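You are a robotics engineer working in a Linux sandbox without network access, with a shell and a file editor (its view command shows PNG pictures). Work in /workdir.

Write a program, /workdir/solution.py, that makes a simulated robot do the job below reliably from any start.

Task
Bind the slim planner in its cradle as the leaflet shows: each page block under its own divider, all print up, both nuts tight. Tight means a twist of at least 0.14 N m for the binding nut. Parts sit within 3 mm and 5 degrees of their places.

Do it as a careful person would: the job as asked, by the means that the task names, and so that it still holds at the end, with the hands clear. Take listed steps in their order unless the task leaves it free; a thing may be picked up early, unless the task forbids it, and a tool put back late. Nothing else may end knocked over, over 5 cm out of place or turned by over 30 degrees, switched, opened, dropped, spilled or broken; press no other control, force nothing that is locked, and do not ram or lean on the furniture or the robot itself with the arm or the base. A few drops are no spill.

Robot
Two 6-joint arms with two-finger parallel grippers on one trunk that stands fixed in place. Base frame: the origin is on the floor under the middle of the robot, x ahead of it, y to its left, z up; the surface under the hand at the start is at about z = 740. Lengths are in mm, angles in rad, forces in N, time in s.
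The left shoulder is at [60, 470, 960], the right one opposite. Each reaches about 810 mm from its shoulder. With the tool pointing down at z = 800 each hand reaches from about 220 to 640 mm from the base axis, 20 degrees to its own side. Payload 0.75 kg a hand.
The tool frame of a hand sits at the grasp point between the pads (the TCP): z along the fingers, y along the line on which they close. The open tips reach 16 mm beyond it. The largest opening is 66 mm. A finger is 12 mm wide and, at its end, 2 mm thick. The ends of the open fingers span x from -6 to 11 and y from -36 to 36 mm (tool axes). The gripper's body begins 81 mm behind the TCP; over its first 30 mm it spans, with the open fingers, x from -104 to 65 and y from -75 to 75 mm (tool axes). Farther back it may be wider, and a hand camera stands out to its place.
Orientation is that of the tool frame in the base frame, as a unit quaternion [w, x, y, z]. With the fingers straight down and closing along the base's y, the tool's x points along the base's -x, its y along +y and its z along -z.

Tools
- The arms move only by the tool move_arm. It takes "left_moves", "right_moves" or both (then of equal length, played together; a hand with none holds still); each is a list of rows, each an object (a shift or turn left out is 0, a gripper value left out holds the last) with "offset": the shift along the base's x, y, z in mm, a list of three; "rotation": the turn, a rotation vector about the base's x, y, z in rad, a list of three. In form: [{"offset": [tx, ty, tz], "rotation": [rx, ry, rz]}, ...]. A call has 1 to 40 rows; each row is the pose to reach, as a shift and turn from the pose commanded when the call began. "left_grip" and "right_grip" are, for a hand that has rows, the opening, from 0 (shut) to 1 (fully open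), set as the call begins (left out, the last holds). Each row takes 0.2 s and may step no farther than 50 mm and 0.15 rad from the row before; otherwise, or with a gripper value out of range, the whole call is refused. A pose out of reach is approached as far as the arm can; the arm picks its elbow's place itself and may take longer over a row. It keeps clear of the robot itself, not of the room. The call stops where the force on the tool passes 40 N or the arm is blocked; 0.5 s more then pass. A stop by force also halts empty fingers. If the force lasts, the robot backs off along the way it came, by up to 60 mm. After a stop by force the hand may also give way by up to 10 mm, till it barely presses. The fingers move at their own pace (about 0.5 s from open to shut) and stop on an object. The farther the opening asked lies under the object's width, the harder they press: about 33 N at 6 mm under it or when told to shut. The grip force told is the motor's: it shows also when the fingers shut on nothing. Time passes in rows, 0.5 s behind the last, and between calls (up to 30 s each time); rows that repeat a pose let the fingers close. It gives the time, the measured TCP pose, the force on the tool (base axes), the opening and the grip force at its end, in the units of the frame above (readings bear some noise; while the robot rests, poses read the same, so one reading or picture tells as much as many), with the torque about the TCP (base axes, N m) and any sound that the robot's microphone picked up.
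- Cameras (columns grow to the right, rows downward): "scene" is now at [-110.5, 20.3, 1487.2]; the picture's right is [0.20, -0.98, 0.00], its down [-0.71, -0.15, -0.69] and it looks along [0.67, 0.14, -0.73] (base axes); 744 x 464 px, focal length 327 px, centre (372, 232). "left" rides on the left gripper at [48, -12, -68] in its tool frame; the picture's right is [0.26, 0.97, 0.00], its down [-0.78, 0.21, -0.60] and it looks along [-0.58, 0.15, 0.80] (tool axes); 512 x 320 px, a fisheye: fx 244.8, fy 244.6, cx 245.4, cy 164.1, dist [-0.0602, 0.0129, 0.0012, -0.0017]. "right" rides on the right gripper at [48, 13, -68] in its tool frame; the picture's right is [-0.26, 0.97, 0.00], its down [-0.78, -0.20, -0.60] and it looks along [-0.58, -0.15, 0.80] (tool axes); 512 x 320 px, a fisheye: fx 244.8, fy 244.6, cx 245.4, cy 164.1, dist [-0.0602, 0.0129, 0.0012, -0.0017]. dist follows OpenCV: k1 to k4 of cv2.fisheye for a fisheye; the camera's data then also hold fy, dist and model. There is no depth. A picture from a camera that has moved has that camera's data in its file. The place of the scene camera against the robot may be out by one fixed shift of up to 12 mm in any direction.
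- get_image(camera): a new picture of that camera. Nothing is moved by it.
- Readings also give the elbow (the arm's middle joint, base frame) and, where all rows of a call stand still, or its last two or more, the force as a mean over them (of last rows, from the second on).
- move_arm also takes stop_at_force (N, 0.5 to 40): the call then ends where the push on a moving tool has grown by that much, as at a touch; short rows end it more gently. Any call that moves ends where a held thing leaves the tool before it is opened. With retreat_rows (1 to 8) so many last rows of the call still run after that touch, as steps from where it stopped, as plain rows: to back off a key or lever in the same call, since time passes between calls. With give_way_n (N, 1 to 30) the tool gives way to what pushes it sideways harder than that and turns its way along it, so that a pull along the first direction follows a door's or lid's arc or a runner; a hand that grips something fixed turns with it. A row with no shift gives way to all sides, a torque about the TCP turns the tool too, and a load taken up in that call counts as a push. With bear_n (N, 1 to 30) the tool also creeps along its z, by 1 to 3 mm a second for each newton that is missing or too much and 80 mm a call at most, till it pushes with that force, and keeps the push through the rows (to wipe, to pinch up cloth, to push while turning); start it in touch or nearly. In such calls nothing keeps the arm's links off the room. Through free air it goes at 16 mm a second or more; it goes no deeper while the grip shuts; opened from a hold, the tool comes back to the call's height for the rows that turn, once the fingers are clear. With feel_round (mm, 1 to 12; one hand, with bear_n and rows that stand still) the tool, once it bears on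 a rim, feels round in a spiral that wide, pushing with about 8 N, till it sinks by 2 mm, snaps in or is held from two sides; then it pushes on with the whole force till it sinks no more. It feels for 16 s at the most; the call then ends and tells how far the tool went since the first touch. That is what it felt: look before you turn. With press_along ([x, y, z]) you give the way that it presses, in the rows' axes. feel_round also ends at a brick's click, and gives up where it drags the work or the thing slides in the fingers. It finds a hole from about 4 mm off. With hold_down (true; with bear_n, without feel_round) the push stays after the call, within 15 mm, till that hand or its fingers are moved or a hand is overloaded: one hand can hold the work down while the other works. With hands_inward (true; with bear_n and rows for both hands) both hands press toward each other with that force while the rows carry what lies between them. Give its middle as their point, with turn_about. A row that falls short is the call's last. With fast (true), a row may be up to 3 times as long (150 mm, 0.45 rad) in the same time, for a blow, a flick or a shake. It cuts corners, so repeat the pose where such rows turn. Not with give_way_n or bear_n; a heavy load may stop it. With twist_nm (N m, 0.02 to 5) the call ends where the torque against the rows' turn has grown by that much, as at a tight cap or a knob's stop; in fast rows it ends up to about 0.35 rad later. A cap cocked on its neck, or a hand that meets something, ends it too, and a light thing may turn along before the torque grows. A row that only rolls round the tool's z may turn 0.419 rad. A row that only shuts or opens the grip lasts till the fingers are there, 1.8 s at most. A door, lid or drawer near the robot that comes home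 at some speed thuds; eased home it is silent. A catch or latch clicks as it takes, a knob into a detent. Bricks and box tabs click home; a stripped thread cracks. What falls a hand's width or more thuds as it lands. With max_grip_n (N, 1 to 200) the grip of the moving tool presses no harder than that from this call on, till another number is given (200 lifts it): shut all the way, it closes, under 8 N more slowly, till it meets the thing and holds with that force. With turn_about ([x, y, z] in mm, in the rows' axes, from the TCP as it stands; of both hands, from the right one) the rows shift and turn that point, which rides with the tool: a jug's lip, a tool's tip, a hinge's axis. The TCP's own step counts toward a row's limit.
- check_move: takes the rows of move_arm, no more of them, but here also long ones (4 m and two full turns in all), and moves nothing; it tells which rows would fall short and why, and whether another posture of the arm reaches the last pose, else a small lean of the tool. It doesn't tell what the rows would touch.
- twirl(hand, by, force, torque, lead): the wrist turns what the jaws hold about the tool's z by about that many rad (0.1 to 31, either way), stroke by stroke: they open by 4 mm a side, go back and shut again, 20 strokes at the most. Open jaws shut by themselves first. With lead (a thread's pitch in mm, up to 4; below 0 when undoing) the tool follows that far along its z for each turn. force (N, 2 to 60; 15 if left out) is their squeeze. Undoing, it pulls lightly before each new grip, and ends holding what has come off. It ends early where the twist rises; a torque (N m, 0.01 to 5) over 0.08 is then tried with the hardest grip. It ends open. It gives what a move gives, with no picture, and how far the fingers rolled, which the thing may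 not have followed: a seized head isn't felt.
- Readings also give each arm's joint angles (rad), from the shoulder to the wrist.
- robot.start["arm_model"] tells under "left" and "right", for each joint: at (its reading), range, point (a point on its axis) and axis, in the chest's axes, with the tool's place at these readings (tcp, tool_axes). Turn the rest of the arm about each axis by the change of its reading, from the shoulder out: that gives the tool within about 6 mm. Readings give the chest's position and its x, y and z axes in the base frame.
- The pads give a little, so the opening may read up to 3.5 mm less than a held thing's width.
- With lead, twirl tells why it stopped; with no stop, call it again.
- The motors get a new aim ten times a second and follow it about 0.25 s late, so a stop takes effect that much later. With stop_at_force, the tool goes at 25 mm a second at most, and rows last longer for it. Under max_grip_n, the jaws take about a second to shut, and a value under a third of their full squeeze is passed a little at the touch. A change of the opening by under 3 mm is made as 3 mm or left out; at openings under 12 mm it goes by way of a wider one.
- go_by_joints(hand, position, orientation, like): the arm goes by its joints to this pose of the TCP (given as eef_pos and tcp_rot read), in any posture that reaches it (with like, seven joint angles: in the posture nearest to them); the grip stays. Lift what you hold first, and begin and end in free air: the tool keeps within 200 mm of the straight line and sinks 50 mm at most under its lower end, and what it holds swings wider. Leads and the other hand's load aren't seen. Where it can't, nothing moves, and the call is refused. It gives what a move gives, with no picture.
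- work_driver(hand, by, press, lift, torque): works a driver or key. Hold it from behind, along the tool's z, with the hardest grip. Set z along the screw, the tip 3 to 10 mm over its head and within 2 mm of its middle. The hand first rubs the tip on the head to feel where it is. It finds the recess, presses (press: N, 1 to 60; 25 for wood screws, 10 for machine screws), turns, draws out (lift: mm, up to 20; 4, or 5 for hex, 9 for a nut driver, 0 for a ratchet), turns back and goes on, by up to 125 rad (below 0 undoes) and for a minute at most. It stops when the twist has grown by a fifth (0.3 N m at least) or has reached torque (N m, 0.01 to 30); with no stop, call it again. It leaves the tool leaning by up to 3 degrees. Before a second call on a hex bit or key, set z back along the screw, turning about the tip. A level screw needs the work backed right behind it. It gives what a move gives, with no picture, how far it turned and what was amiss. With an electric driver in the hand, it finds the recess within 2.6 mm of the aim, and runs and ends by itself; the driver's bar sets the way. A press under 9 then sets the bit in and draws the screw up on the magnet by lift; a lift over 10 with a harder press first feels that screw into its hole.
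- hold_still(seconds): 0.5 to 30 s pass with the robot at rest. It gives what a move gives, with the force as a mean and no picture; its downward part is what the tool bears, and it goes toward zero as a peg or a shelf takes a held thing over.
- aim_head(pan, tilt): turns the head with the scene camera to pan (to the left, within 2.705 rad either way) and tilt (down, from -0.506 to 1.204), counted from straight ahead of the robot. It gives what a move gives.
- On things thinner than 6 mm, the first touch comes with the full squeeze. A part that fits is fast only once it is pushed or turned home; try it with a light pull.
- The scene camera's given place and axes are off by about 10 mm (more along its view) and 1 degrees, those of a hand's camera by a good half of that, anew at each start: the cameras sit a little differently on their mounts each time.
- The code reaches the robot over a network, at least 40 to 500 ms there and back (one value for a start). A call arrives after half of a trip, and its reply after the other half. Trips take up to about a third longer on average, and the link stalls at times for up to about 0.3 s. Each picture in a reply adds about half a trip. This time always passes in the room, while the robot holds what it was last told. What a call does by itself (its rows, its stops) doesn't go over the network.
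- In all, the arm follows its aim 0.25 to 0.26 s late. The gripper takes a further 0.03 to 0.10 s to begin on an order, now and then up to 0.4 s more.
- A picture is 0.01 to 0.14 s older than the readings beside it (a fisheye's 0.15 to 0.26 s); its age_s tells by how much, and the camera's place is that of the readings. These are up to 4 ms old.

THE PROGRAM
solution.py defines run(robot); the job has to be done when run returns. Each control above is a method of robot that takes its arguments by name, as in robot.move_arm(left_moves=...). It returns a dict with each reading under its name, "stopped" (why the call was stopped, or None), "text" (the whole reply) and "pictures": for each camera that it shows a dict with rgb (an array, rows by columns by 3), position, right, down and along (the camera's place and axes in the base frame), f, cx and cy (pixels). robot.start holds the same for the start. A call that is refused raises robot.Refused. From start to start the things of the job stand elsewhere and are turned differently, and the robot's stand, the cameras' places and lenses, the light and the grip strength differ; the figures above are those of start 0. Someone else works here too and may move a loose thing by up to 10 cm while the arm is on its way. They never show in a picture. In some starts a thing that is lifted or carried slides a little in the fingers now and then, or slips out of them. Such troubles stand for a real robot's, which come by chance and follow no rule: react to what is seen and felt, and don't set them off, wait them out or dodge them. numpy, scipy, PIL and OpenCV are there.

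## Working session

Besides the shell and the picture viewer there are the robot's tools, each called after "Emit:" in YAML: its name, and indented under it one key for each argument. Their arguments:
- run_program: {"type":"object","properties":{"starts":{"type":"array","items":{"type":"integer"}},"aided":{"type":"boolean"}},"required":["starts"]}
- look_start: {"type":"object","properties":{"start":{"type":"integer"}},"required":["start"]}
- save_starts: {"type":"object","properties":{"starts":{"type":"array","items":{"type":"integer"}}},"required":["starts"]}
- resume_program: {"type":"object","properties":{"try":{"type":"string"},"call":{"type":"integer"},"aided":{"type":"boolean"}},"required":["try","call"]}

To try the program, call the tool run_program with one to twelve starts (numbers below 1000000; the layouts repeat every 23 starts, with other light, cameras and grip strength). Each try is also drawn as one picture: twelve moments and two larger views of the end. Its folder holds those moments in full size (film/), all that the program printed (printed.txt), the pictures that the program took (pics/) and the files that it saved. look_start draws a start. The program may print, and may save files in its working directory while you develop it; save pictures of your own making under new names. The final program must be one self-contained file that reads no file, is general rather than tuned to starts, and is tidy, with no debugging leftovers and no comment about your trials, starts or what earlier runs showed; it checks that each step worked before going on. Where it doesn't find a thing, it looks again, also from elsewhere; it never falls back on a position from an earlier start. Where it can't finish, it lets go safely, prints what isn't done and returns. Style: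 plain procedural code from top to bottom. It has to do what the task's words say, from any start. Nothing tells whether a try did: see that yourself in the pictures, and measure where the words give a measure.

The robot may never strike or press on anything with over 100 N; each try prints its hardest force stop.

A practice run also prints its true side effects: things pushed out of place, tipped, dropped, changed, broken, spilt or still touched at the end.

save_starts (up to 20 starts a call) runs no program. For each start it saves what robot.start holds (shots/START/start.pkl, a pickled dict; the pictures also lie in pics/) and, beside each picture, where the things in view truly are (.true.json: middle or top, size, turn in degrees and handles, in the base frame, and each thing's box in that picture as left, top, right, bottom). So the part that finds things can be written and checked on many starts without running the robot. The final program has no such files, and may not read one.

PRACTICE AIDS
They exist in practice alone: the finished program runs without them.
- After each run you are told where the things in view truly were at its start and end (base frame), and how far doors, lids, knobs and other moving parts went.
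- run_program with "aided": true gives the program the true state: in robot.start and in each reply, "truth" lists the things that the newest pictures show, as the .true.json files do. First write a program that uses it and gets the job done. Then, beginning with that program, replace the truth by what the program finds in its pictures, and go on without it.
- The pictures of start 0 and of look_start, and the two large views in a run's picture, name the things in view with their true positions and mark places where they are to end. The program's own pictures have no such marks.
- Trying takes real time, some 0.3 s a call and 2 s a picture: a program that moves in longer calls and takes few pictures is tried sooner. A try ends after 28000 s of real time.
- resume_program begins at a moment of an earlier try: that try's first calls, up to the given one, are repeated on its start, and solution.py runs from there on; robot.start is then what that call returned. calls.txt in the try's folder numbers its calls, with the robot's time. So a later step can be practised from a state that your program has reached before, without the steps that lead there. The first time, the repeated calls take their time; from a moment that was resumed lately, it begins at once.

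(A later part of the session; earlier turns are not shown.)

```bash
cd /workdir && cat src/d_setup.py src/g_job.py dev/hooks.py dev/lib.py dev/full.py dev/b.sh
```

```text
# ---------------------------------------------------------------- getting to know the place

TABLE_Z, MAT_Z, SHEET_Z = 740.0, 749.0, 762.0
MAT_LENGTH, MAT_WIDTH, BOARD_RIM = 750.0, 290.0, 5.0
TRAVEL_Z = 875.0
LOOSE = [10, 10, 10, 0.1, 0.1, 0.1]


def resting_pose(arm):
    return shift(390, 420 * arm.side, 950) @ turn('z', 0.4 * arm.side) @ leaning(0.2)


def overview(robot, pan=0.0, tilt_down=0.85):
    """A view from the head."""
    robot.aim_head(pan=pan, tilt=tilt_down)
    picture = robot.get_image(camera='scene')['pictures']['scene']
    camera = shift(*picture['position'])
    camera[:3, :3] = Rotation.from_matrix(np.c_[picture['right'], picture['down'], picture['along']]).as_matrix()
    return make_view(picture, camera)


def find_board(view):
    """The binding board's mat, as the largest dark patch that the table surrounds."""
    x, y = np.meshgrid(np.arange(240, 900, 2.0), np.arange(-560, 560, 2.0), indexing='ij')
    places = np.stack([x, y, 0 * x + MAT_Z], axis=-1)
    light = sample(view.rgb[..., 0] + view.rgb[..., 1], project(view, apply(inverse(view.camera), places)))
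    dark = cv2.morphologyEx(np.uint8(light < 0.55 * np.percentile(light, 70)), cv2.MORPH_OPEN, np.ones((3, 3)))
    count, labels = cv2.connectedComponents(dark, connectivity=4)
    sizes = np.bincount(labels.ravel(), minlength=count)
    sizes[np.r_[0, labels[0], labels[-1], labels[:, 0], labels[:, -1]]] = 0
    if sizes.max() < 12000:
        return None
    middle, size, angle = cv2.minAreaRect(np.float32(places[labels == sizes.argmax()][:, :2]))
    angle = np.radians(angle if size[0] > size[1] else angle + 90)
    return SimpleNamespace(pose=shift(*middle, MAT_Z) @ turn('z', angle), length=MAT_LENGTH, width=MAT_WIDTH)


def find_layout(robot, sheets):
    """Gives the board and sets the sheets' rough poses, from the head's camera."""
    for pan, tilt_down in ((0, 0.85), (0.15, 0.75), (-0.15, 0.95), (0, 0.7)):
        view = overview(robot, pan, tilt_down)
        board, found = find_board(view), []
        for sheet in sheets if board else []:
            sheet.pose, score = search(view, sheet, at_height(board.pose, SHEET_Z), 420, np.pi, lambda places: covers(
                board, places, 25) & ~np.any([covers(other, places) for other in found], axis=0))
            if score > 0.45:
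                found.append(sheet)
        if len(found) == len(sheets):
            return board
    raise Trouble('the board with all its sheets is not to be seen')


def study_fingers(arm):
    """Looks at the fingers against the bare table, to learn how the camera sits."""
    for x, y in ((290, 330), (300, 450), (280, 240)):
        travel(arm, shift(x, y * arm.side, 840) @ turn('z', np.pi) @ leaning(0.43))
        views = []
        for opening in (28, 46, FULL_OPENING):
            set_grip(arm, opening)
            views.append(look(arm))
        if fit_mount(arm, views):
            return
    raise Trouble(f'the {arm.name} camera does not show its fingers')


def reachable(arm, tool, spare=0.12):
    """The pose, drawn toward the shoulder as far as it takes to be within reach, or None."""
    inward = (arm.shoulder - tool[:3, 3]) * [1, 1, 0]
    poses = (shift(*inward * distance / np.linalg.norm(inward)) @ tool for distance in range(0, 240, 3))
    return next((pose for pose in poses if in_reach(arm, pose, spare)), None)


def bearing(arm, pose):
    """The direction from the shoulder to a pose."""
    return np.arctan2(*(pose[:3, 3] - arm.shoulder)[1::-1])


def viewpoint(arm, pose, pitch, roll, yaw):
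    """A tool pose whose camera stands over a place, or as near to that as the arm reaches."""
    tool = turn('z', bearing(arm, pose) + arm.side * yaw) @ leaning(pitch, arm.side * roll)
    return reachable(arm, at_height(shift(*pose[:3, 3] - (tool @ arm.mount)[:3, 3] * 0.7) @ tool, TRAVEL_Z - 10))


def survey(arm, sheets):
    """Views of the sheets on this arm's side, with the wrist held in varied ways."""
    near = sorted(sheets, key=lambda sheet: np.linalg.norm(sheet.pose[:3, 3] - arm.shoulder))[:7]
    near.sort(key=lambda sheet: -arm.side * sheet.pose[1, 3])
    holds = itertools.cycle([(0.55, 0.1, 0.6), (0.15, -0.15, 0.5), (0.4, 0.2, 1.0), (0.55, -0.2, 0.5), (0.25, 0.1, 1.2)])
    views = []
    for sheet, hold in zip(near + near[::-1], holds):
        tool = viewpoint(arm, sheet.pose, *hold)
        if tool is not None:
            travel(arm, tool)
            views.append(look(arm))
    return views


def learn_from(views, arms, sheets):
    """Finds the sheets in the survey's views and calibrates on them; tells whether that worked."""
    for reach, sigma in ((60, LOOSE), (24, LOOSE), (10, np.multiply(LOOSE, 0.3))):
        sightings = [(view, sheet, sight(view, sheet, sheet.pose, reach, 0.15, sigma)) for view in views for sheet in sheets
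                     if np.linalg.norm((sheet.pose[:3, 3] - view.camera[:3, 3])[:2]) < 160]
        sightings = [sighting for sighting in sightings if sighting[2]]
        for sheet in sheets:
            if any(seen is sheet and np.cos(heading(fit.pose) - heading(sheet.pose)) < 0 for _, seen, fit in sightings):
                sheet.pose = sheet.pose @ turn('z', np.pi)
        sightings = [(view, sheet, fit) for view, sheet, fit in sightings if np.cos(heading(fit.pose) - heading(sheet.pose)) > 0]
        errors = calibrate(arms, sheets, sightings)
        if DEBUG: DEBUG(sightings, errors)
    return min(sum(view.arm is arm for view, _, _ in sightings) for arm in arms) >= 8 and np.median(np.abs(errors)) < 1.5
DEBUG = None


def get_ready(work):
    """Finds the board and the sheets, and calibrates both arms on them."""
    sheets, views = leaflet_order(), []
    for arm in work.arms:
        jump(arm, shift(330, 400 * arm.side, 950) @ turn('z', np.pi) @ leaning(0))
    work.board = find_layout(work.robot, sheets)
    for arm in work.arms:
        study_fingers(arm)
        travel(arm, at_height(tool_pose(arm), 920))
        views += survey(arm, sheets)
        travel(arm, resting_pose(arm))
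    rough = np.mean([sheet.pose[:3, 3] for sheet in sheets], axis=0)
    if not learn_from(views, work.arms, sheets):
        raise Trouble('the arms could not be calibrated')
    work.head_fix = shift(*(np.mean([sheet.pose[:3, 3] for sheet in sheets], axis=0) - rough))
    work.board.pose = work.head_fix @ work.board.pose
    work.back, work.loose = sheets[0], sheets[1:]
    work.rests = [sheet.pose @ shift(z=-sheet.thickness) for sheet in work.loose]


# ---------------------------------------------------------------- the job

def prepare(work):
    get_ready(work)
    for arm in work.arms:
        arm.planner = see_planner(work, arm, work.back.pose)
        if arm.planner is None:
            raise Trouble('the back cover is not seen in its cradle')


def tighten(work, post):
    try:
        screw_down(work, post)
    except Trouble as trouble:
        recover(work, trouble)
        put_nut_on(work, post)
        screw_down(work, post)


def persist(work, step, *things):
    """Does a step, and begins it anew up to twice if it goes wrong."""
    for _ in range(2):
        try:
            return step(work, *things)
        except Trouble as trouble:
            recover(work, trouble)
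    return step(work, *things)


def bind_planner(work):
    """Does the leaflet's steps in their order, and strikes each off the list of what is left."""
    persist(work, prepare)
    for sheet in list(work.loose):
        bind_sheet(work, sheet)
        work.left.remove(sheet.name)
    posts = work.back.holes[::-1]
    for post in posts:
        put_nut_on(work, post)
    work.left.remove('putting the nuts on')
    for post in [*posts, posts[0]]:
        persist(work, tighten, post)
    work.left.remove('tightening the nuts')


def run(robot):
    work = SimpleNamespace(robot=robot, arms=[make_arm(robot, name) for name in ('left', 'right')], bound=[], nuts=[],
                           left=[sheet.name for sheet in leaflet_order()[1:]] + ['putting the nuts on', 'tightening the nuts'])
    try:
        bind_planner(work)
        print('The planner is bound.')
    except Trouble as trouble:
        print(f'Stopped: {trouble}. Not done: {", ".join(work.left)}.')
    for arm in work.arms:
        let_go(work, arm)
        try:
            park(arm)
        except Trouble as trouble:
            print(f'The hand stays where it is: {trouble}.')


# ===== development hooks (not part of the final program)
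import pickle, time, traceback, os, copy
from PIL import Image
np.set_printoptions(precision=2, suppress=True, linewidth=200)
class Disk:
    def __init__(s,n): s.n=n
    def append(s,x):
        with open(s.n,'ab') as f: pickle.dump(x,f)
MOVES=Disk('moves.pks'); LOG=Disk('log.pks'); TAG=['']; CALLS=[0]
def dump():
    import resource; print('END calls',CALLS[0],'rss',resource.getrusage(resource.RUSAGE_SELF).ru_maxrss//1024,'cpu',round(time.process_time()),'wall',round(time.time()-T0),'recoveries',FAILS[0])
T0=time.time()
def truths(reply): return reply.get('truth') or []
_look=look
def look(arm):
    v=_look(arm)
    LOG.append(dict(kind='view',tag=TAG[0],call=CALLS[0],arm=arm.name,pic=v.lens,joints=v.joints,opening=v.opening,zero=arm.zero.copy(),mount=arm.mount.copy()))
    return v
class Spy:
    def __init__(s,robot): s.r=robot; s.start=robot.start; s.Refused=robot.Refused; s.truth=None
    def __getattr__(s,n):
        f=getattr(s.r,n)
        def g(*a,**k):
            CALLS[0]+=1; r=f(*a,**k)
            if r.get('truth'): s.truth=r['truth']
            if n=='move_arm': MOVES.append(dict(tag=TAG[0],call=CALLS[0],reply={k:v for k,v in r.items() if k not in('pictures','truth','text')}))
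            if n=='get_image' and k.get('camera')=='scene': LOG.append(dict(kind='scene',tag=TAG[0],call=CALLS[0],pic=r['pictures']['scene']))
            t=r.get('text','')
            for line in t.split('\n'):
                if any(w in line.lower() for w in('sound','heard','thud','click','crack')): print('   SOUND',CALLS[0],line[:200])
            return r
        return g
_send=send; AIMS=Disk('aims.pks')
def send(arm,aims,**k):
    before=arm.joints.copy(),arm.aim.copy()
    try: _send(arm,aims,**k)
    finally: AIMS.append(dict(call=CALLS[0],tag=TAG[0],arm=arm.name,before=before[0],aim0=before[1],aims=np.array(aims),joints=arm.joints.copy(),aim=arm.aim.copy(),opening=arm.opening,grip=k.get(arm.name+'_grip')))
def save_state(w,name):
    keep=[(a,a.robot) for a in w.arms]; r=w.robot; w.robot=None
    for a in w.arms: a.robot=None; a.reply={k:v for k,v in a.reply.items() if k not in('pictures',)}
    pickle.dump((w,CALLS[0]),open(f'state_{name}.pkl','wb')); print('STATE',name,f'({time.time()-T0:.0f}s)',end=' ')
    w.robot=r
    for a,x in keep: a.robot=x
def load_state(robot,path):
    w,CALLS[0]=pickle.load(open(path,'rb')); w.robot=robot
    for a in w.arms: a.robot=robot
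    return w
def six(p):
    g=gap(p,np.eye(4)); return np.r_[g[:3],np.degrees(g[3:])]
def true_of(robot,kind,near):
    c=[t for t in (robot.truth or []) if kind in t['name']]
    return min(c,key=lambda t:np.linalg.norm(np.array(t['centre'][:2])-near[:2])) if c else None
job=run
def run(robot):
    robot=Spy(robot)
    import sys
    out=sys.stdout; sys.stdout=open('trace.txt','w',buffering=1)
    try: main(robot)
    except Abort as e: print('ABORT',e)
    except Exception: traceback.print_exc(file=sys.stdout)
    dump(); sys.stdout.close(); sys.stdout=out
    lines=open('trace.txt').read().split('\n')
    print('\n'.join([l[l.index('Trying')-7:][:90] for l in lines if 'Trying again' in l][:6]+[l[-150:] for l in lines[-4:] if l and 'Trying' not in l and 'stroke' not in l]))
def traced(name,fmt=None):
    f=globals()[name]
    def g(*a,**k):
        old=TAG[0]; TAG[0]=name
        try: r=f(*a,**k)
        finally: TAG[0]=old
        if fmt:
            try: print(f'  [{CALLS[0]}] {name}',fmt(r,*a,**k))
            except Exception as e: print('fmt',name,repr(e))
        return r
    globals()[name]=g
traced('approach',lambda r,w,s:f'{r[0].name} tip {apply(r[1],FINGER_TIP)[[0,2]]} rest {None if r[2] is None else six(r[2])[[0,1,5]].round()}')
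_see_held=see_held
def see_held(a,s,h):
    old=TAG[0]; TAG[0]=old+' see_held'; r=_see_held(a,s,h); TAG[0]=old
    if r is None: print(f'  [{CALLS[0]}] {old} LOST open {a.opening}')
    elif np.abs(six(inverse(h)@r)).max()>2: print(f'  [{CALLS[0]}] {old} slid {six(inverse(h)@r).round(1)} open {a.opening}')
    return r
traced('start_on_posts',lambda r,a,s,h,t:f'{r[1]} {six(inverse(t)@tool_pose(a)@r[0]@shift(0,s.holes[0,1],-s.thickness)).round(1)}')
traced('see_planner',lambda r,w,a,g:f'{None if r is None else six(inverse(g)@r)}')
traced('relocate',lambda r,w,s:f'{six(s.pose)}')
traced('shows_on_stack'); traced('lower_on_posts'); traced('lay_down',lambda r,*a:'')
_settle=settle
def settle(arm,goal,tol,held=np.eye(4),tries=10,**k):
    c=CALLS[0]; r=_settle(arm,goal,tol,held,tries,**k)
    if not r: print(f'  [{CALLS[0]}] settle failed',tol,six(inverse(goal)@tool_pose(arm)@held))
    return r
def resume(robot,path):
    w=load_state(robot,path)
    for a in w.arms: take_reading(a,robot.start)
    return w
def crop_log(tag): TAG[0]=tag
def tr(robot,*names,near=None):
    print('   TRUE',' | '.join(f"{t['name'][-9:]} {t['centre']} yaw {t['yaw']} tilt {t['tilt']} z {t['foot_top_z']}"+''.join(f' {k}={v}' for k,v in t.items() if k not in('name','centre','size','yaw','tilt','foot_top_z')) for t in robot.truth or [] if any(n in t['name'] for n in names) and (near is None or np.hypot(t['centre'][0]-near[0],t['centre'][1]-near[1])<45)))
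traced('find_nut',lambda r,w:f'{six(r)}')
traced('approach_nut',lambda r,w:f'{r[0].name} {r[1][:3,3]} tilt {np.degrees(tilt(r[1])):.0f} pitch {r[2]} heading {np.degrees(heading(r[3])):.0f} j {joints_for(r[0],r[3])}')
for n in ('start_on_post','screw_down','take_nut','lay_flat','put_nut_on'): traced(n)
traced('press_down'); traced('let_go')

def checkpoint(name,label):
    f=globals()[name]
    def g(w,*a):
        save_state(w,f'{CALLS[0]}'); print(label(w,*a)); return f(w,*a)
    globals()[name]=g
checkpoint('bind_sheet',lambda w,s:s.name); checkpoint('put_nut_on',lambda w,p:f'nut {p[0]}'); checkpoint('screw_down',lambda w,p:f'screw {p[0]}')
def cal_debug(sightings,errors): print('   calib',len(sightings),np.median(np.abs(errors)).round(2),np.percentile(np.abs(errors),90).round(2),'z',np.mean([s.pose[2,3]-s.thickness for _,s,_ in sightings]).round(1))

class Abort(Exception): pass
_recover=recover; FAILS=[0]; MAXFAIL=[5]
def recover(w,t):
    FAILS[0]+=1; print(f'[{CALLS[0]}]',end=' ')
    if FAILS[0]>MAXFAIL[0]: raise Abort(str(t))
    _recover(w,t)
def go_on(w):
    for sheet in list(w.loose): bind_sheet(w,sheet)
    posts=w.back.holes[::-1]
    for post in posts: put_nut_on(w,post)
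    for post in [*posts,posts[0]]: persist(w,tighten,post)
    for a in w.arms: let_go(w,a); park(a)
import glob,sys,pickle,time
sys.path.insert(0,'/workdir/dev')
exec(''.join(open(f).read() for f in sorted(glob.glob('/workdir/src/*.py'))))
from PIL import Image
from plot import grid, scatter
np.set_printoptions(precision=2,suppress=True,linewidth=200)
START=pickle.load(open('/workdir/shots/0/start.pkl','rb'))
def new_arm(name): return make_arm(SimpleNamespace(start=START),name)
def old_view(arm,e):
    take_reading(arm,e['prev']); v=make_view(e['pic'],tool_pose(arm)@arm.mount); v.arm,v.joints,v.opening=arm,arm.joints.copy(),arm.opening; mask_fingers(v); return v
def old_pics(s): return [e for e in pickle.load(open(f'/workdir/runs/009_start{s}/log.pkl','rb')) if e['kind']=='pic']
def draw(view,items,k=1,mask=True,crop=None):
    im=view.rgb.copy()
    if mask: im[...,2]+=60*(1-view.clear)
    im=np.clip(im,0,255).astype(np.uint8)
    if k!=1: im=cv2.resize(im,None,fx=k,fy=k,interpolation=cv2.INTER_CUBIC)
    for P,c in items:
        for u in project(view,apply(inverse(view.camera),P)).reshape(-1,2):
            u=np.round((u+.5)*k-.5).astype(int)
            if 0<=u[0]<im.shape[1] and 0<=u[1]<im.shape[0]: im[u[1],u[0]]=c
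    return im
def ortho(view,pose,L=90,W=45,k=5,pts=None):
    x,y=np.meshgrid(np.arange(-L,L,1/k),np.arange(W,-W,-1/k))
    px=project(view,apply(inverse(view.camera)@pose,np.stack([x,y,0*x],-1))).astype(np.float32)
    o=np.clip(cv2.remap(view.rgb,px[...,0],px[...,1],cv2.INTER_CUBIC),0,255).astype(np.uint8)
    if pts is not None:
        for p in pts: cv2.circle(o,(int(round((p[0]+L)*k)),int(round((W-p[1])*k))),1,(255,0,0),-1)
    return o
def entries(run,name='log'):
    import os
    if os.path.exists(f'/workdir/runs/{run}/{name}.pkl'):
        yield from pickle.load(open(f'/workdir/runs/{run}/{name}.pkl','rb')); return
    f=open(f'/workdir/runs/{run}/{name}.pks','rb')
    while True:
        try: yield pickle.load(f)
        except EOFError: return
def view_of(e):
    arm=new_arm(e['arm']); arm.zero,arm.mount,arm.joints,arm.opening=e['zero'],e['mount'],e['joints'],e['opening']
    v=make_view(e['pic'],tool_pose(arm)@arm.mount); v.arm,v.joints,v.opening,v.tag,v.call=arm,e['joints'],e['opening'],e['tag'],e['call']; mask_fingers(v); return v
def load_views(run,a=0,b=10**9): return [view_of(e) for e in entries(run) if e['kind']=='view' and a<=e['call']<=b]
def state(run,n): return pickle.load(open(f'/workdir/runs/{run}/state_{n}.pkl','rb'))[0]
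def lab(im,t):
    im=np.ascontiguousarray(im); cv2.putText(im,t,(4,14),0,.5,(255,255,0)); return im
def main(robot):
    global DEBUG; DEBUG=cal_debug
    job(robot)
    print('SUMMARY calls',CALLS[0])
cd /workdir; cat src/*.py dev/hooks.py ${1:-dev/exp.py} > solution.py; python3 -m py_compile solution.py
```

```bash
cd /workdir && cat src/e_sheets.py
```

```text
# ---------------------------------------------------------------- keeping clear

FINGER_TIP = np.array([0.0, 0.0, 16.0])
FINGER_POINTS = np.array([[x, y, z] for z, xs, ys in ((16, (-3, 4, 10), (0, 3)), (6, (-6, 3, 11), (0, 7)), (-8, (-10, 2, 14), (1, 13)),
                                                      (-24, (-15, 2, 18), (2, 20))) for x in xs for y in ys])
BODY_POINTS = np.array([[x, y, -81] for x in np.linspace(-104, 65, 12) for y in np.linspace(-75, 75, 11)])


def box(pose, length, width):
    """Something in the way that reaches up to its pose."""
    return SimpleNamespace(pose=pose, length=length, width=width)


def top_sheet(work):
    return work.bound[-1] if work.bound else work.back


def stack_top(work):
    return work.back.pose @ shift(z=sum(sheet.thickness for sheet in work.bound))


def tip_of(arm, post):
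    """Where this arm finds the tip of a post; seen from above, things seem a little higher than they are."""
    return shift(*apply(arm.planner, post + [0, 0, POST_HEIGHT - 1.3]))


def obstacles(work, but=None):
    things = [box(work.back.pose @ shift(z=3), 174, 80), box(stack_top(work), 156, 68)]
    things += [box(work.back.pose @ shift(*post + [0, 0, POST_HEIGHT]), 16, 16) for post in work.back.holes]
    things += [box(rest @ shift(x), 8, 40) for rest in work.rests for x in (-35, 35)]
    things += [nut for nut in work.nuts if nut is not but]
    return things + [box(sheet.pose, sheet.length, sheet.width + 8 * bool(sheet.tab)) for sheet in work.loose if sheet is not but]


def floor_at(work, place):
    """The height of what lies under a place: the stack, the board or the table."""
    if covers(work.back, place):
        return stack_top(work)[2, 3]
    return work.board.pose[2, 3] - (0 if covers(work.board, place, BOARD_RIM) else MAT_Z - TABLE_Z)


def note_nuts(work, view):
    """Brings the list of loose nuts up to date for the ground under a hand's camera."""
    middle, taken = at_height(view.camera, work.board.pose[2, 3] + NUT_HEIGHT)[:3, 3], obstacles(work)
    spots = brass_spots(view, middle, 100, lambda places: near_board(work, places) & ~np.any(
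        [covers(thing, places, 3) for thing in taken if not any(thing is nut for nut in work.nuts)], axis=0))
    hidden = [nut for nut in work.nuts if np.abs(nut.pose[:3, 3] - middle).max() > 90
              or sample(view.clear, project(view, apply(inverse(view.camera), nut.pose[None, :3, 3])))[0] < 1]
    poses = [see_nut(view, spot, floor_at(work, spot)) for spot in spots[:4]]
    seen = [box(shift(*pose[:3, 3] + [0, 0, NUT_HEIGHT / 2]), 24, 24) for pose in poses if pose is not None]
    work.nuts = seen + [nut for nut in hidden if not any(covers(other, nut.pose[:3, 3]) for other in seen)]


def is_clear(tool, opening, things):
    """Whether the fingers and the gripper's body keep off these things and off the board."""
    fingers = FINGER_POINTS + [0, opening / 2, 0]
    body = apply(tool, BODY_POINTS)
    points = np.r_[apply(tool, np.r_[fingers, fingers * [1, -1, 1]]), body - [0, 0, 4]]
    return body[:, 2].min() > MAT_Z + 10 and not any(
        np.any(covers(thing, points, 1.0) & (apply(inverse(thing.pose), points)[:, 2] < 0)) for thing in things)


def rise(arm, height=TRAVEL_Z):
    if tool_pose(arm)[2, 3] < height - 8:
        travel(arm, reachable(arm, at_height(tool_pose(arm), height), 0.03))


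def hover(work, arm, tool):
    """Goes to a pose from above, once the other arm is out of the way."""
    for other in work.arms:
        if other is not arm:
            park(other)
    if np.linalg.norm(gap(tool, tool_pose(arm))[:2]) > 25 or np.linalg.norm(gap(tool, tool_pose(arm))[3:]) > 0.3:
        rise(arm)
        travel(arm, reachable(arm, at_height(tool, max(TRAVEL_Z, tool[2, 3])), 0.03))
    travel(arm, reachable(arm, tool, 0.03))


def park(arm):
    if np.linalg.norm(gap(resting_pose(arm), tool_pose(arm))[:3]) > 40:
        rise(arm)
        travel(arm, resting_pose(arm))


def open_hand(arm, opening):
    set_grip(arm, opening)
    arm.source = None


def close_hand(arm, force):
    set_grip(arm, 0, force, wait=6)
    arm.source = tool_pose(arm)


def let_go(work, arm):
    """Puts what the hand may still hold back where it came from, and lifts the open hand clear."""
    for _ in range(3):
        try:
            if arm.source is not None and arm.opening > 5:
                rise(arm)
                jump(arm, reachable(arm, tool_pose(arm)))
                hover(work, arm, shift(z=3) @ arm.source)
            open_hand(arm, max(arm.opening + 10, 30))
            rise(arm)
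            return jump(arm, reachable(arm, tool_pose(arm)))
        except Trouble as trouble:
            print(f'While letting go: {trouble}.')


def recover(work, trouble):
    print(f'Trying again: {trouble}.')
    for arm in work.arms:
        let_go(work, arm)


def lower_by_shoulder(arm, drop):
    """Lowers the tool by the shoulder alone, which keeps it on its arc more truly than any other move."""
    move_joints(arm, np.array([0, drop / -jacobian(arm, arm.joints + arm.zero, tool_pose(arm)[:3, 3])[2, 1], 0, 0, 0, 0]))


def up_the_arc(arm, pose, height):
    """The pose from which lower_by_shoulder leads to this one."""
    arc = jacobian(arm, arm.joints + arm.zero, pose[:3, 3])[:3, 1]
    return shift(*arc / arc[2] * height) @ pose


# ---------------------------------------------------------------- handling the sheets

LYING = [6, 6, 2, 0.003, 0.003, 0.1]
IN_HAND = [4, 1.5, 3, 0.03, 0.08, 0.02]
SHEET_GRIP_N, END_GRIP_N = 14, 32
TRIES = 12


def seat(work, sheet, planner):
    """Where the sheet belongs on top of the stack, with the back cover at the pose planner."""
    return planner @ shift(*work.back.holes[0] - sheet.holes[0] + [0, 0, sheet.thickness]) @ inverse(work.back.pose) @ stack_top(work)


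def edge_grips(sheet, room):
    """Ways to take a sheet by its long edges, the best first, as the tool's pose in the sheet's axes.

    The fingertips can go down by room mm from its face."""
    options = itertools.product((1, -1), (6, 13, -4, -14, -24, -34, -44, -52, -60, 24, 36), (0.52, 0.58, 0.35, 0.15),
                                (0, 0.04, -0.04, 0.08, -0.08, 0.12, -0.12, 0.16, -0.16))
    grips = []
    for way, x, pitch, roll in sorted(options, key=lambda o: abs(o[1] - 4) + 40 * abs(o[2] - 0.52) + 300 * abs(o[3])):
        depth = min(max(sheet.thickness + 2.5, 5.5) + 25 * abs(roll), max(room - 2 - 33 * abs(roll), sheet.thickness * (roll == 0)))
        on_tab = sheet.tab is not None and -14 - TAB_LENGTH / 2 < x - way * sheet.tab < 10 + TAB_LENGTH / 2
        if not on_tab and (roll == 0 or depth - 26 * abs(roll) > 3.2):
            grips.append(turn('z', np.pi * (way < 0)) @ shift(x, 0, -depth) @ leaning(pitch, roll) @ shift(*-FINGER_TIP))
    return grips


def ways_to_take(work, sheet, pose):
    """The arms and grips with which the sheet can be taken at this pose."""
    things = obstacles(work, sheet)
    arms = sorted(work.arms, key=lambda arm: np.linalg.norm(pose[:3, 3] - arm.shoulder))
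    for grip in edge_grips(sheet, pose[2, 3] - floor_at(work, pose[:3, 3])):
        for arm in arms:
            if in_reach(arm, pose @ grip, 0.04) and is_clear(pose @ grip, FULL_OPENING, things):
                yield arm, grip


def suits_posts(work, arm, sheet, grip, most_roll=0.03):
    """Whether a sheet in this grip can be put over the posts."""
    tool = seat(work, sheet, work.back.pose) @ grip
    return (abs(grip[2, 1]) < most_roll and abs(apply(grip, FINGER_TIP)[0]) < 26 and grip[0, 0] > 0.82
            and in_reach(arm, tool, 0.08) and in_reach(arm, at_height(tool, TRAVEL_Z), 0.08))


def free_rests(work, sheet):
    """The poses in which the sheet could lie on rests that nothing else takes up, and be bound from there."""
    others = [thing for thing in work.loose + work.nuts if thing is not sheet]
    poses = [rest @ turn('z', angle) @ shift(z=sheet.thickness) for rest in work.rests for angle in (0, np.pi)
             if not any(covers(box(rest, 200, 100), thing.pose[:3, 3]) for thing in others)]
    return [pose for pose in poses if np.linalg.norm(pose[:3, 3] - sheet.pose[:3, 3]) > 1
            and any(suits_posts(work, arm, sheet, grip) for arm, grip in itertools.islice(ways_to_take(work, sheet, pose), 12))]


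def best_rest(work, arm, sheet, grip, rests):
    """The one of these rests to which this grip carries the sheet with the least motion, or None."""
    things, start = obstacles(work, sheet), joints_for(arm, sheet.pose @ grip)
    rests = [rest for rest in rests if in_reach(arm, rest @ grip) and is_clear(rest @ grip, FULL_OPENING, things)]
    return min(rests, key=lambda rest: np.abs(joints_for(arm, rest @ grip) - (arm.joints if start is None else start)).sum(), default=None)


def plan_move(work, sheet):
    """The arm and grip to take a sheet with, and the rest to bring it to first if it cannot go straight to the posts."""
    ways = list(ways_to_take(work, sheet, sheet.pose))
    for arm, grip in ways:
        if suits_posts(work, arm, sheet, grip):
            return arm, grip, None
    rests = free_rests(work, sheet)
    for arm, grip in ways:
        rest = best_rest(work, arm, sheet, grip, rests)
        if rest is not None:
            return arm, grip, rest
    raise Trouble(f'no grip reaches the {sheet.name}')


def see_lying(view, sheet, guess, reach, swing, allowed=None):
    """The pose of a sheet that lies level or, failing that, aslant; None if it is not seen."""
    level_fit, free_fit = (sight(view, sheet, guess, reach, swing, sigma, allowed) for sigma in (LYING, LOOSE))
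    if free_fit and (not level_fit or tilt(free_fit.pose) > 0.03 or abs(free_fit.pose[2, 3] - level_fit.pose[2, 3]) > 2):
        return free_fit.pose
    return level_fit and level(level_fit.pose)


def near_board(work, places):
    """Which places lie on or near the board, short of the leaflet behind it."""
    x, y, _ = np.moveaxis(places - work.board.pose[:3, 3], -1, 0)
    return covers(work.board, places, 130) & ((x < work.board.width / 2 + 30) | (np.abs(y) > 270))


def head_views(work):
    """Views from the head in several directions, with the arms out of the way."""
    for pan, tilt_down in ((0, 0.85), (-0.25, 0.95), (0.25, 0.95)):
        for arm in work.arms:
            park(arm)
        view = overview(work.robot, pan, tilt_down)
        view.camera = work.head_fix @ view.camera
        yield view


def close_views(work, pose):
    """Views of a place from two sides, by the nearer hand."""
    arm = min(work.arms, key=lambda arm: np.linalg.norm(pose[:3, 3] - arm.shoulder))
    open_hand(arm, FULL_OPENING)
    for tool in (viewpoint(arm, pose, 0.5, 0, yaw) for yaw in (0.6, -0.6)):
        if tool is not None:
            hover(work, arm, tool)
            yield look(arm)


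def relocate(work, sheet):
    """Looks for a sheet from the head, and then closely."""
    def allowed(places):
        return near_board(work, places)

    for view in head_views(work):
        guesses = [search(view, sheet, at_height(work.board.pose, SHEET_Z), 450, np.pi, allowed),
                   search(view, sheet, work.back.pose @ shift(z=POST_HEIGHT - 10), 60, np.pi, allowed)]
        for pose, score in sorted(guesses, key=lambda guess: -guess[1]):
            for close in close_views(work, pose) if score > 0.3 else ():
                for height in (0, -10, 10):
                    found = see_lying(close, sheet, shift(z=height) @ pose, 50, np.pi, allowed)
                    if found is not None:
                        sheet.pose = found
                        return
    raise Trouble(f'the {sheet.name} is not to be found')


def approach(work, sheet):
    """Brings an open hand just over the sheet, wherever that lies now. Gives the plan for moving it."""
    for _ in range(6):
        arm, grip, rest = plan_move(work, sheet)
        if arm.opening < FULL_OPENING - 2:
            open_hand(arm, FULL_OPENING)
        hover(work, arm, shift(z=45) @ sheet.pose @ grip)
        for height in (14, None):
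            view = look(arm)
            found = see_lying(view, sheet, sheet.pose, 24, 0.3)
            if found is None:
                relocate(work, sheet)
                break
            moved, sheet.pose = np.linalg.norm(gap(found, sheet.pose) * [1, 1, 1, 80, 80, 80]) > 10, found
            note_nuts(work, view)
            if moved or not is_clear(sheet.pose @ grip, FULL_OPENING, work.nuts):
                break
            if height is None:
                return arm, grip, rest
            above = reachable(arm, shift(z=height) @ sheet.pose @ grip, 0)
            travel(arm, above)
            settle(arm, above, (1.2, 4, 0.02, 0.02))
    raise Trouble(f'the {sheet.name} does not stay in place')


def see_held(arm, sheet, held):
    """The pose of the held sheet in the tool's axes, or None if the hand has lost it."""
    view = look(arm)
    guess = tool_pose(arm) @ held
    if abs(arm.opening - sheet.width) > 5:
        return None
    fit = fit_sheet(view, sheet, guess, IN_HAND, (7, 4, 3, 2))
    if fit.share < 0.8:
        slips = [shift(x, 0, z) @ turn('y', pitch) for x in (0, -7, 7) for z in (0, -4) for pitch in (0, -0.15, 0.15, -0.35, 0.35)]
        fit = max((fit_sheet(view, sheet, guess @ slip, IN_HAND) for slip in slips), key=lambda fit: fit.share + 0.3 * fit.holes)
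    return inverse(tool_pose(arm)) @ fit.pose if fit.share > 0.55 else None


def take(arm, sheet, grip):
    """Grips the sheet under the hand and lifts it. Gives its pose in the tool's axes."""
    travel(arm, sheet.pose @ grip)
    settle(arm, sheet.pose @ grip, (1.3, 1.0, 0.015, 0.02))
    close_hand(arm, END_GRIP_N if 'block' in sheet.name and abs(apply(grip, FINGER_TIP)[0]) > 26 else SHEET_GRIP_N)
    if abs(arm.opening - sheet.width) > 3:
        raise Trouble(f'the fingers did not get the {sheet.name} by its edges')
    held = inverse(tool_pose(arm)) @ sheet.pose
    rise(arm, tool_pose(arm)[2, 3] + 30)
    return checked_hold(arm, sheet, held)


def checked_hold(arm, sheet, held):
    held = see_held(arm, sheet, held)
    if held is None:
        raise Trouble(f'the {sheet.name} slipped out')
    return held


def lay_down(work, arm, sheet, grip, held, rest):
    """Lays the held sheet on a pair of rests and lets go."""
    hover(work, arm, shift(z=35) @ rest @ grip)
    held = checked_hold(arm, sheet, held)
    tool = reachable(arm, shift(*(rest[:3, 3] - (rest @ grip @ held)[:3, 3]) * [1, 1, 0]) @ rest @ grip, 0)
    for height, tolerance in ((12, (2, 4, 0.03, 0.03)), (1.5, (2.5, 1.5, 0.03, 0.03))):
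        travel(arm, shift(z=height) @ tool)
        settle(arm, shift(z=height) @ tool, tolerance, tries=5)
    open_hand(arm, FULL_OPENING)
    sheet.pose = at_height(level(tool_pose(arm) @ held), rest[2, 3])
    rise(arm, tool_pose(arm)[2, 3] + 45)


def see_planner(work, arm, guess):
    """The back cover's pose as this arm finds it by the top sheet, from the poses in which it puts sheets on; or None."""
    top, found = top_sheet(work), []
    on_top = shift(*work.back.holes[0] - top.holes[0]) @ inverse(work.back.pose) @ stack_top(work)
    if arm.opening < FULL_OPENING - 2:
        open_hand(arm, FULL_OPENING)
    for x, y, z in ((0, 3, 0), (6, -3, 10)):
        hover(work, arm, guess @ shift(x, y, POST_HEIGHT + 8 + z + 14 * bool(work.bound)) @ leaning(0.52) @ shift(*-FINGER_TIP))
        fit = sight(look(arm), top, guess @ on_top, 16, 0.1, [4, 4, 1, 0.002, 0.002, 0.05], least=0.5 if work.bound else 0.7)
        if fit and np.cos(heading(fit.pose) - heading(guess)) > 0:
            found.append(gap(level(fit.pose) @ inverse(on_top), guess))
    change = np.mean(found, axis=0) if found else None
    return None if change is None else shift(*change[:3]) @ guess @ turn('z', change[5])


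def follow_planner(work, arm):
    """Looks whether the planner has shifted by more than its sheets' play, and if so keeps its new place."""
    seen = see_planner(work, arm, arm.planner)
    if seen is not None and 2.2 < np.linalg.norm((apply(seen, work.back.holes) - apply(arm.planner, work.back.holes))[:, :2], axis=1).max() < 25:
        moved = at_height(seen, arm.planner[2, 3]) @ inverse(arm.planner)
        work.back.pose = moved @ work.back.pose
        for each in work.arms:
            each.planner = moved @ each.planner


def start_on_posts(arm, sheet, held, tips):
    """Lines the holes up over the posts' tips and dips the sheet. Gives its hold, and whether it went on."""
    holes = shift(0, sheet.holes[0, 1], -sheet.thickness)
    above = up_the_arc(arm, tips, 7)
    for _ in range(4):
        travel(arm, above @ inverse(held @ holes))
        settle(arm, above, (0.5, 2.5, 0.015, 0.008), held @ holes, 25, on_arc=True)
        before, held = held, checked_hold(arm, sheet, held)
        if np.abs(apply(held, sheet.holes) - apply(before, sheet.holes)).max() < 0.9:
            break
    for _ in range(3):
        height = (tool_pose(arm) @ held @ holes)[2, 3] - tips[2, 3]
        if height > -5:
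            lower_by_shoulder(arm, height + 7)
    held = checked_hold(arm, sheet, held)
    ends = apply(inverse(tips) @ tool_pose(arm) @ held, sheet.holes - [0, 0, sheet.thickness])
    return held, ends[:, 2].max() < -3 and np.abs(ends[:, 1]).max() < 4 and abs(ends[:, 0].mean()) < 4


def lower_on_posts(arm, sheet, held, place):
    """Lowers a sheet that is on the posts until the fingertips are near the stack or it catches, and lets go."""
    arm.source, start, height = None, held, np.inf
    tool = shift(*(place - tool_pose(arm) @ held)[:3, 3]) @ tool_pose(arm)
    for _ in range(7):
        off = (tool_pose(arm) @ held - place)[:3, 3]
        release = max(0, -apply(inverse(held), FINGER_TIP)[2] - sheet.thickness) + 2
        if off[2] < release + 2 or (height < np.inf and (off[2] > height - 2 or np.hypot(*off[:2]) > 4)):
            break
        height = off[2]
        travel(arm, shift(z=max(release, height - 11)) @ tool, step=4)
        held = see_held(arm, sheet, held) if height > release + 11 else held
        if held is None or tilt(inverse(start) @ held) > 0.09:
            break
    open_hand(arm, FULL_OPENING)


def thread(work, arm, sheet, held):
    """Puts the held sheet over both posts and lowers it."""
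    place, holes = seat(work, sheet, arm.planner), shift(0, sheet.holes[0, 1], -sheet.thickness)
    tips = at_height(place @ holes, tip_of(arm, work.back.holes[0])[2, 3])
    for x, y in ((0, 0), (0, 0), (1, 0), (-1, 0), (0, 1), (0, -1)):
        hover(work, arm, shift(z=25) @ tips @ inverse(held @ holes))
        held = checked_hold(arm, sheet, held)
        if not suits_posts(work, arm, sheet, inverse(held), 0.08):
            raise Trouble(f'the {sheet.name} has slid in the fingers')
        held, started = start_on_posts(arm, sheet, held, tips @ shift(x, y))
        if started:
            sheet.pose = place
            return lower_on_posts(arm, sheet, held, place)
    raise Trouble(f'the {sheet.name} does not go over the posts')


def shows_on_stack(work, arm, sheet):
    """Whether the sheet, rather than the one before it, is seen in its place on the posts."""
    place, before = seat(work, sheet, arm.planner), top_sheet(work)
    if arm.opening < FULL_OPENING - 2:
        open_hand(arm, FULL_OPENING)
    hover(work, arm, at_height(place, arm.planner[2, 3] + POST_HEIGHT + 22) @ shift(6) @ leaning(0.52) @ shift(*-FINGER_TIP))
    view = look(arm)
    heights = np.arange(place[2, 3], arm.planner[2, 3] + POST_HEIGHT + sheet.thickness, 8)
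    pose, score = max((search(view, sheet, at_height(place, z), 12, 0.13) for z in heights), key=lambda found: found[1])
    off = gap(pose, place)
    if DEBUG: print('   on stack', sheet.name, off[[0, 1, 2, 5]], round(score, 2), round(search(view, before, stack_top(work), 8, 0)[1], 2), end=' ')
    return score > max(0.3, search(view, before, stack_top(work), 8, 0)[1]) and np.hypot(*off[:2]) < 7 and abs(off[5]) < 0.1


def press_down(work, arm, place):
    """Presses the top sheet down with the shut fingers between the posts. Tells whether it then lies as low as place."""
    tool = place @ shift(0, 15) @ turn('z', -0.6 * arm.side) @ leaning(0.35) @ shift(0, 0, -FINGER_TIP[2])
    hover(work, arm, at_height(tool, tip_of(arm, work.back.holes[0])[2, 3] + 36))
    set_grip(arm, 0)
    travel(arm, shift(z=-3) @ tool, step=5)
    for _ in range(3):
        before = tool_pose(arm)[2, 3]
        lower_by_shoulder(arm, 4)
        height = tool_pose(arm)[2, 3] - tool[2, 3]
        if before - tool_pose(arm)[2, 3] < 1.5 and height < 2.5:
            break
    if DEBUG: print('   touch', round(height, 1))
    rise(arm)
    return height < 2.5


def bind_sheet(work, sheet):
    """Brings a sheet onto the stack, by way of a nearer rest if need be."""
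    brought_by = None
    for _ in range(TRIES):
        try:
            if brought_by and shows_on_stack(work, brought_by, sheet):
                if press_down(work, brought_by, seat(work, sheet, brought_by.planner)):
                    work.loose.remove(sheet)
                    work.bound.append(sheet)
                    return
                raise Trouble(f'the {sheet.name} hangs on the posts')
            if brought_by:
                follow_planner(work, brought_by)
            brought_by = None
            arm, grip, rest = approach(work, sheet)
            held = take(arm, sheet, grip)
            if rest is None:
                brought_by = arm
                thread(work, arm, sheet, held)
            else:
                lay_down(work, arm, sheet, grip, held, rest)
        except Trouble as trouble:
            recover(work, trouble)
    raise Trouble(f'the {sheet.name} could not be put on the posts')
```

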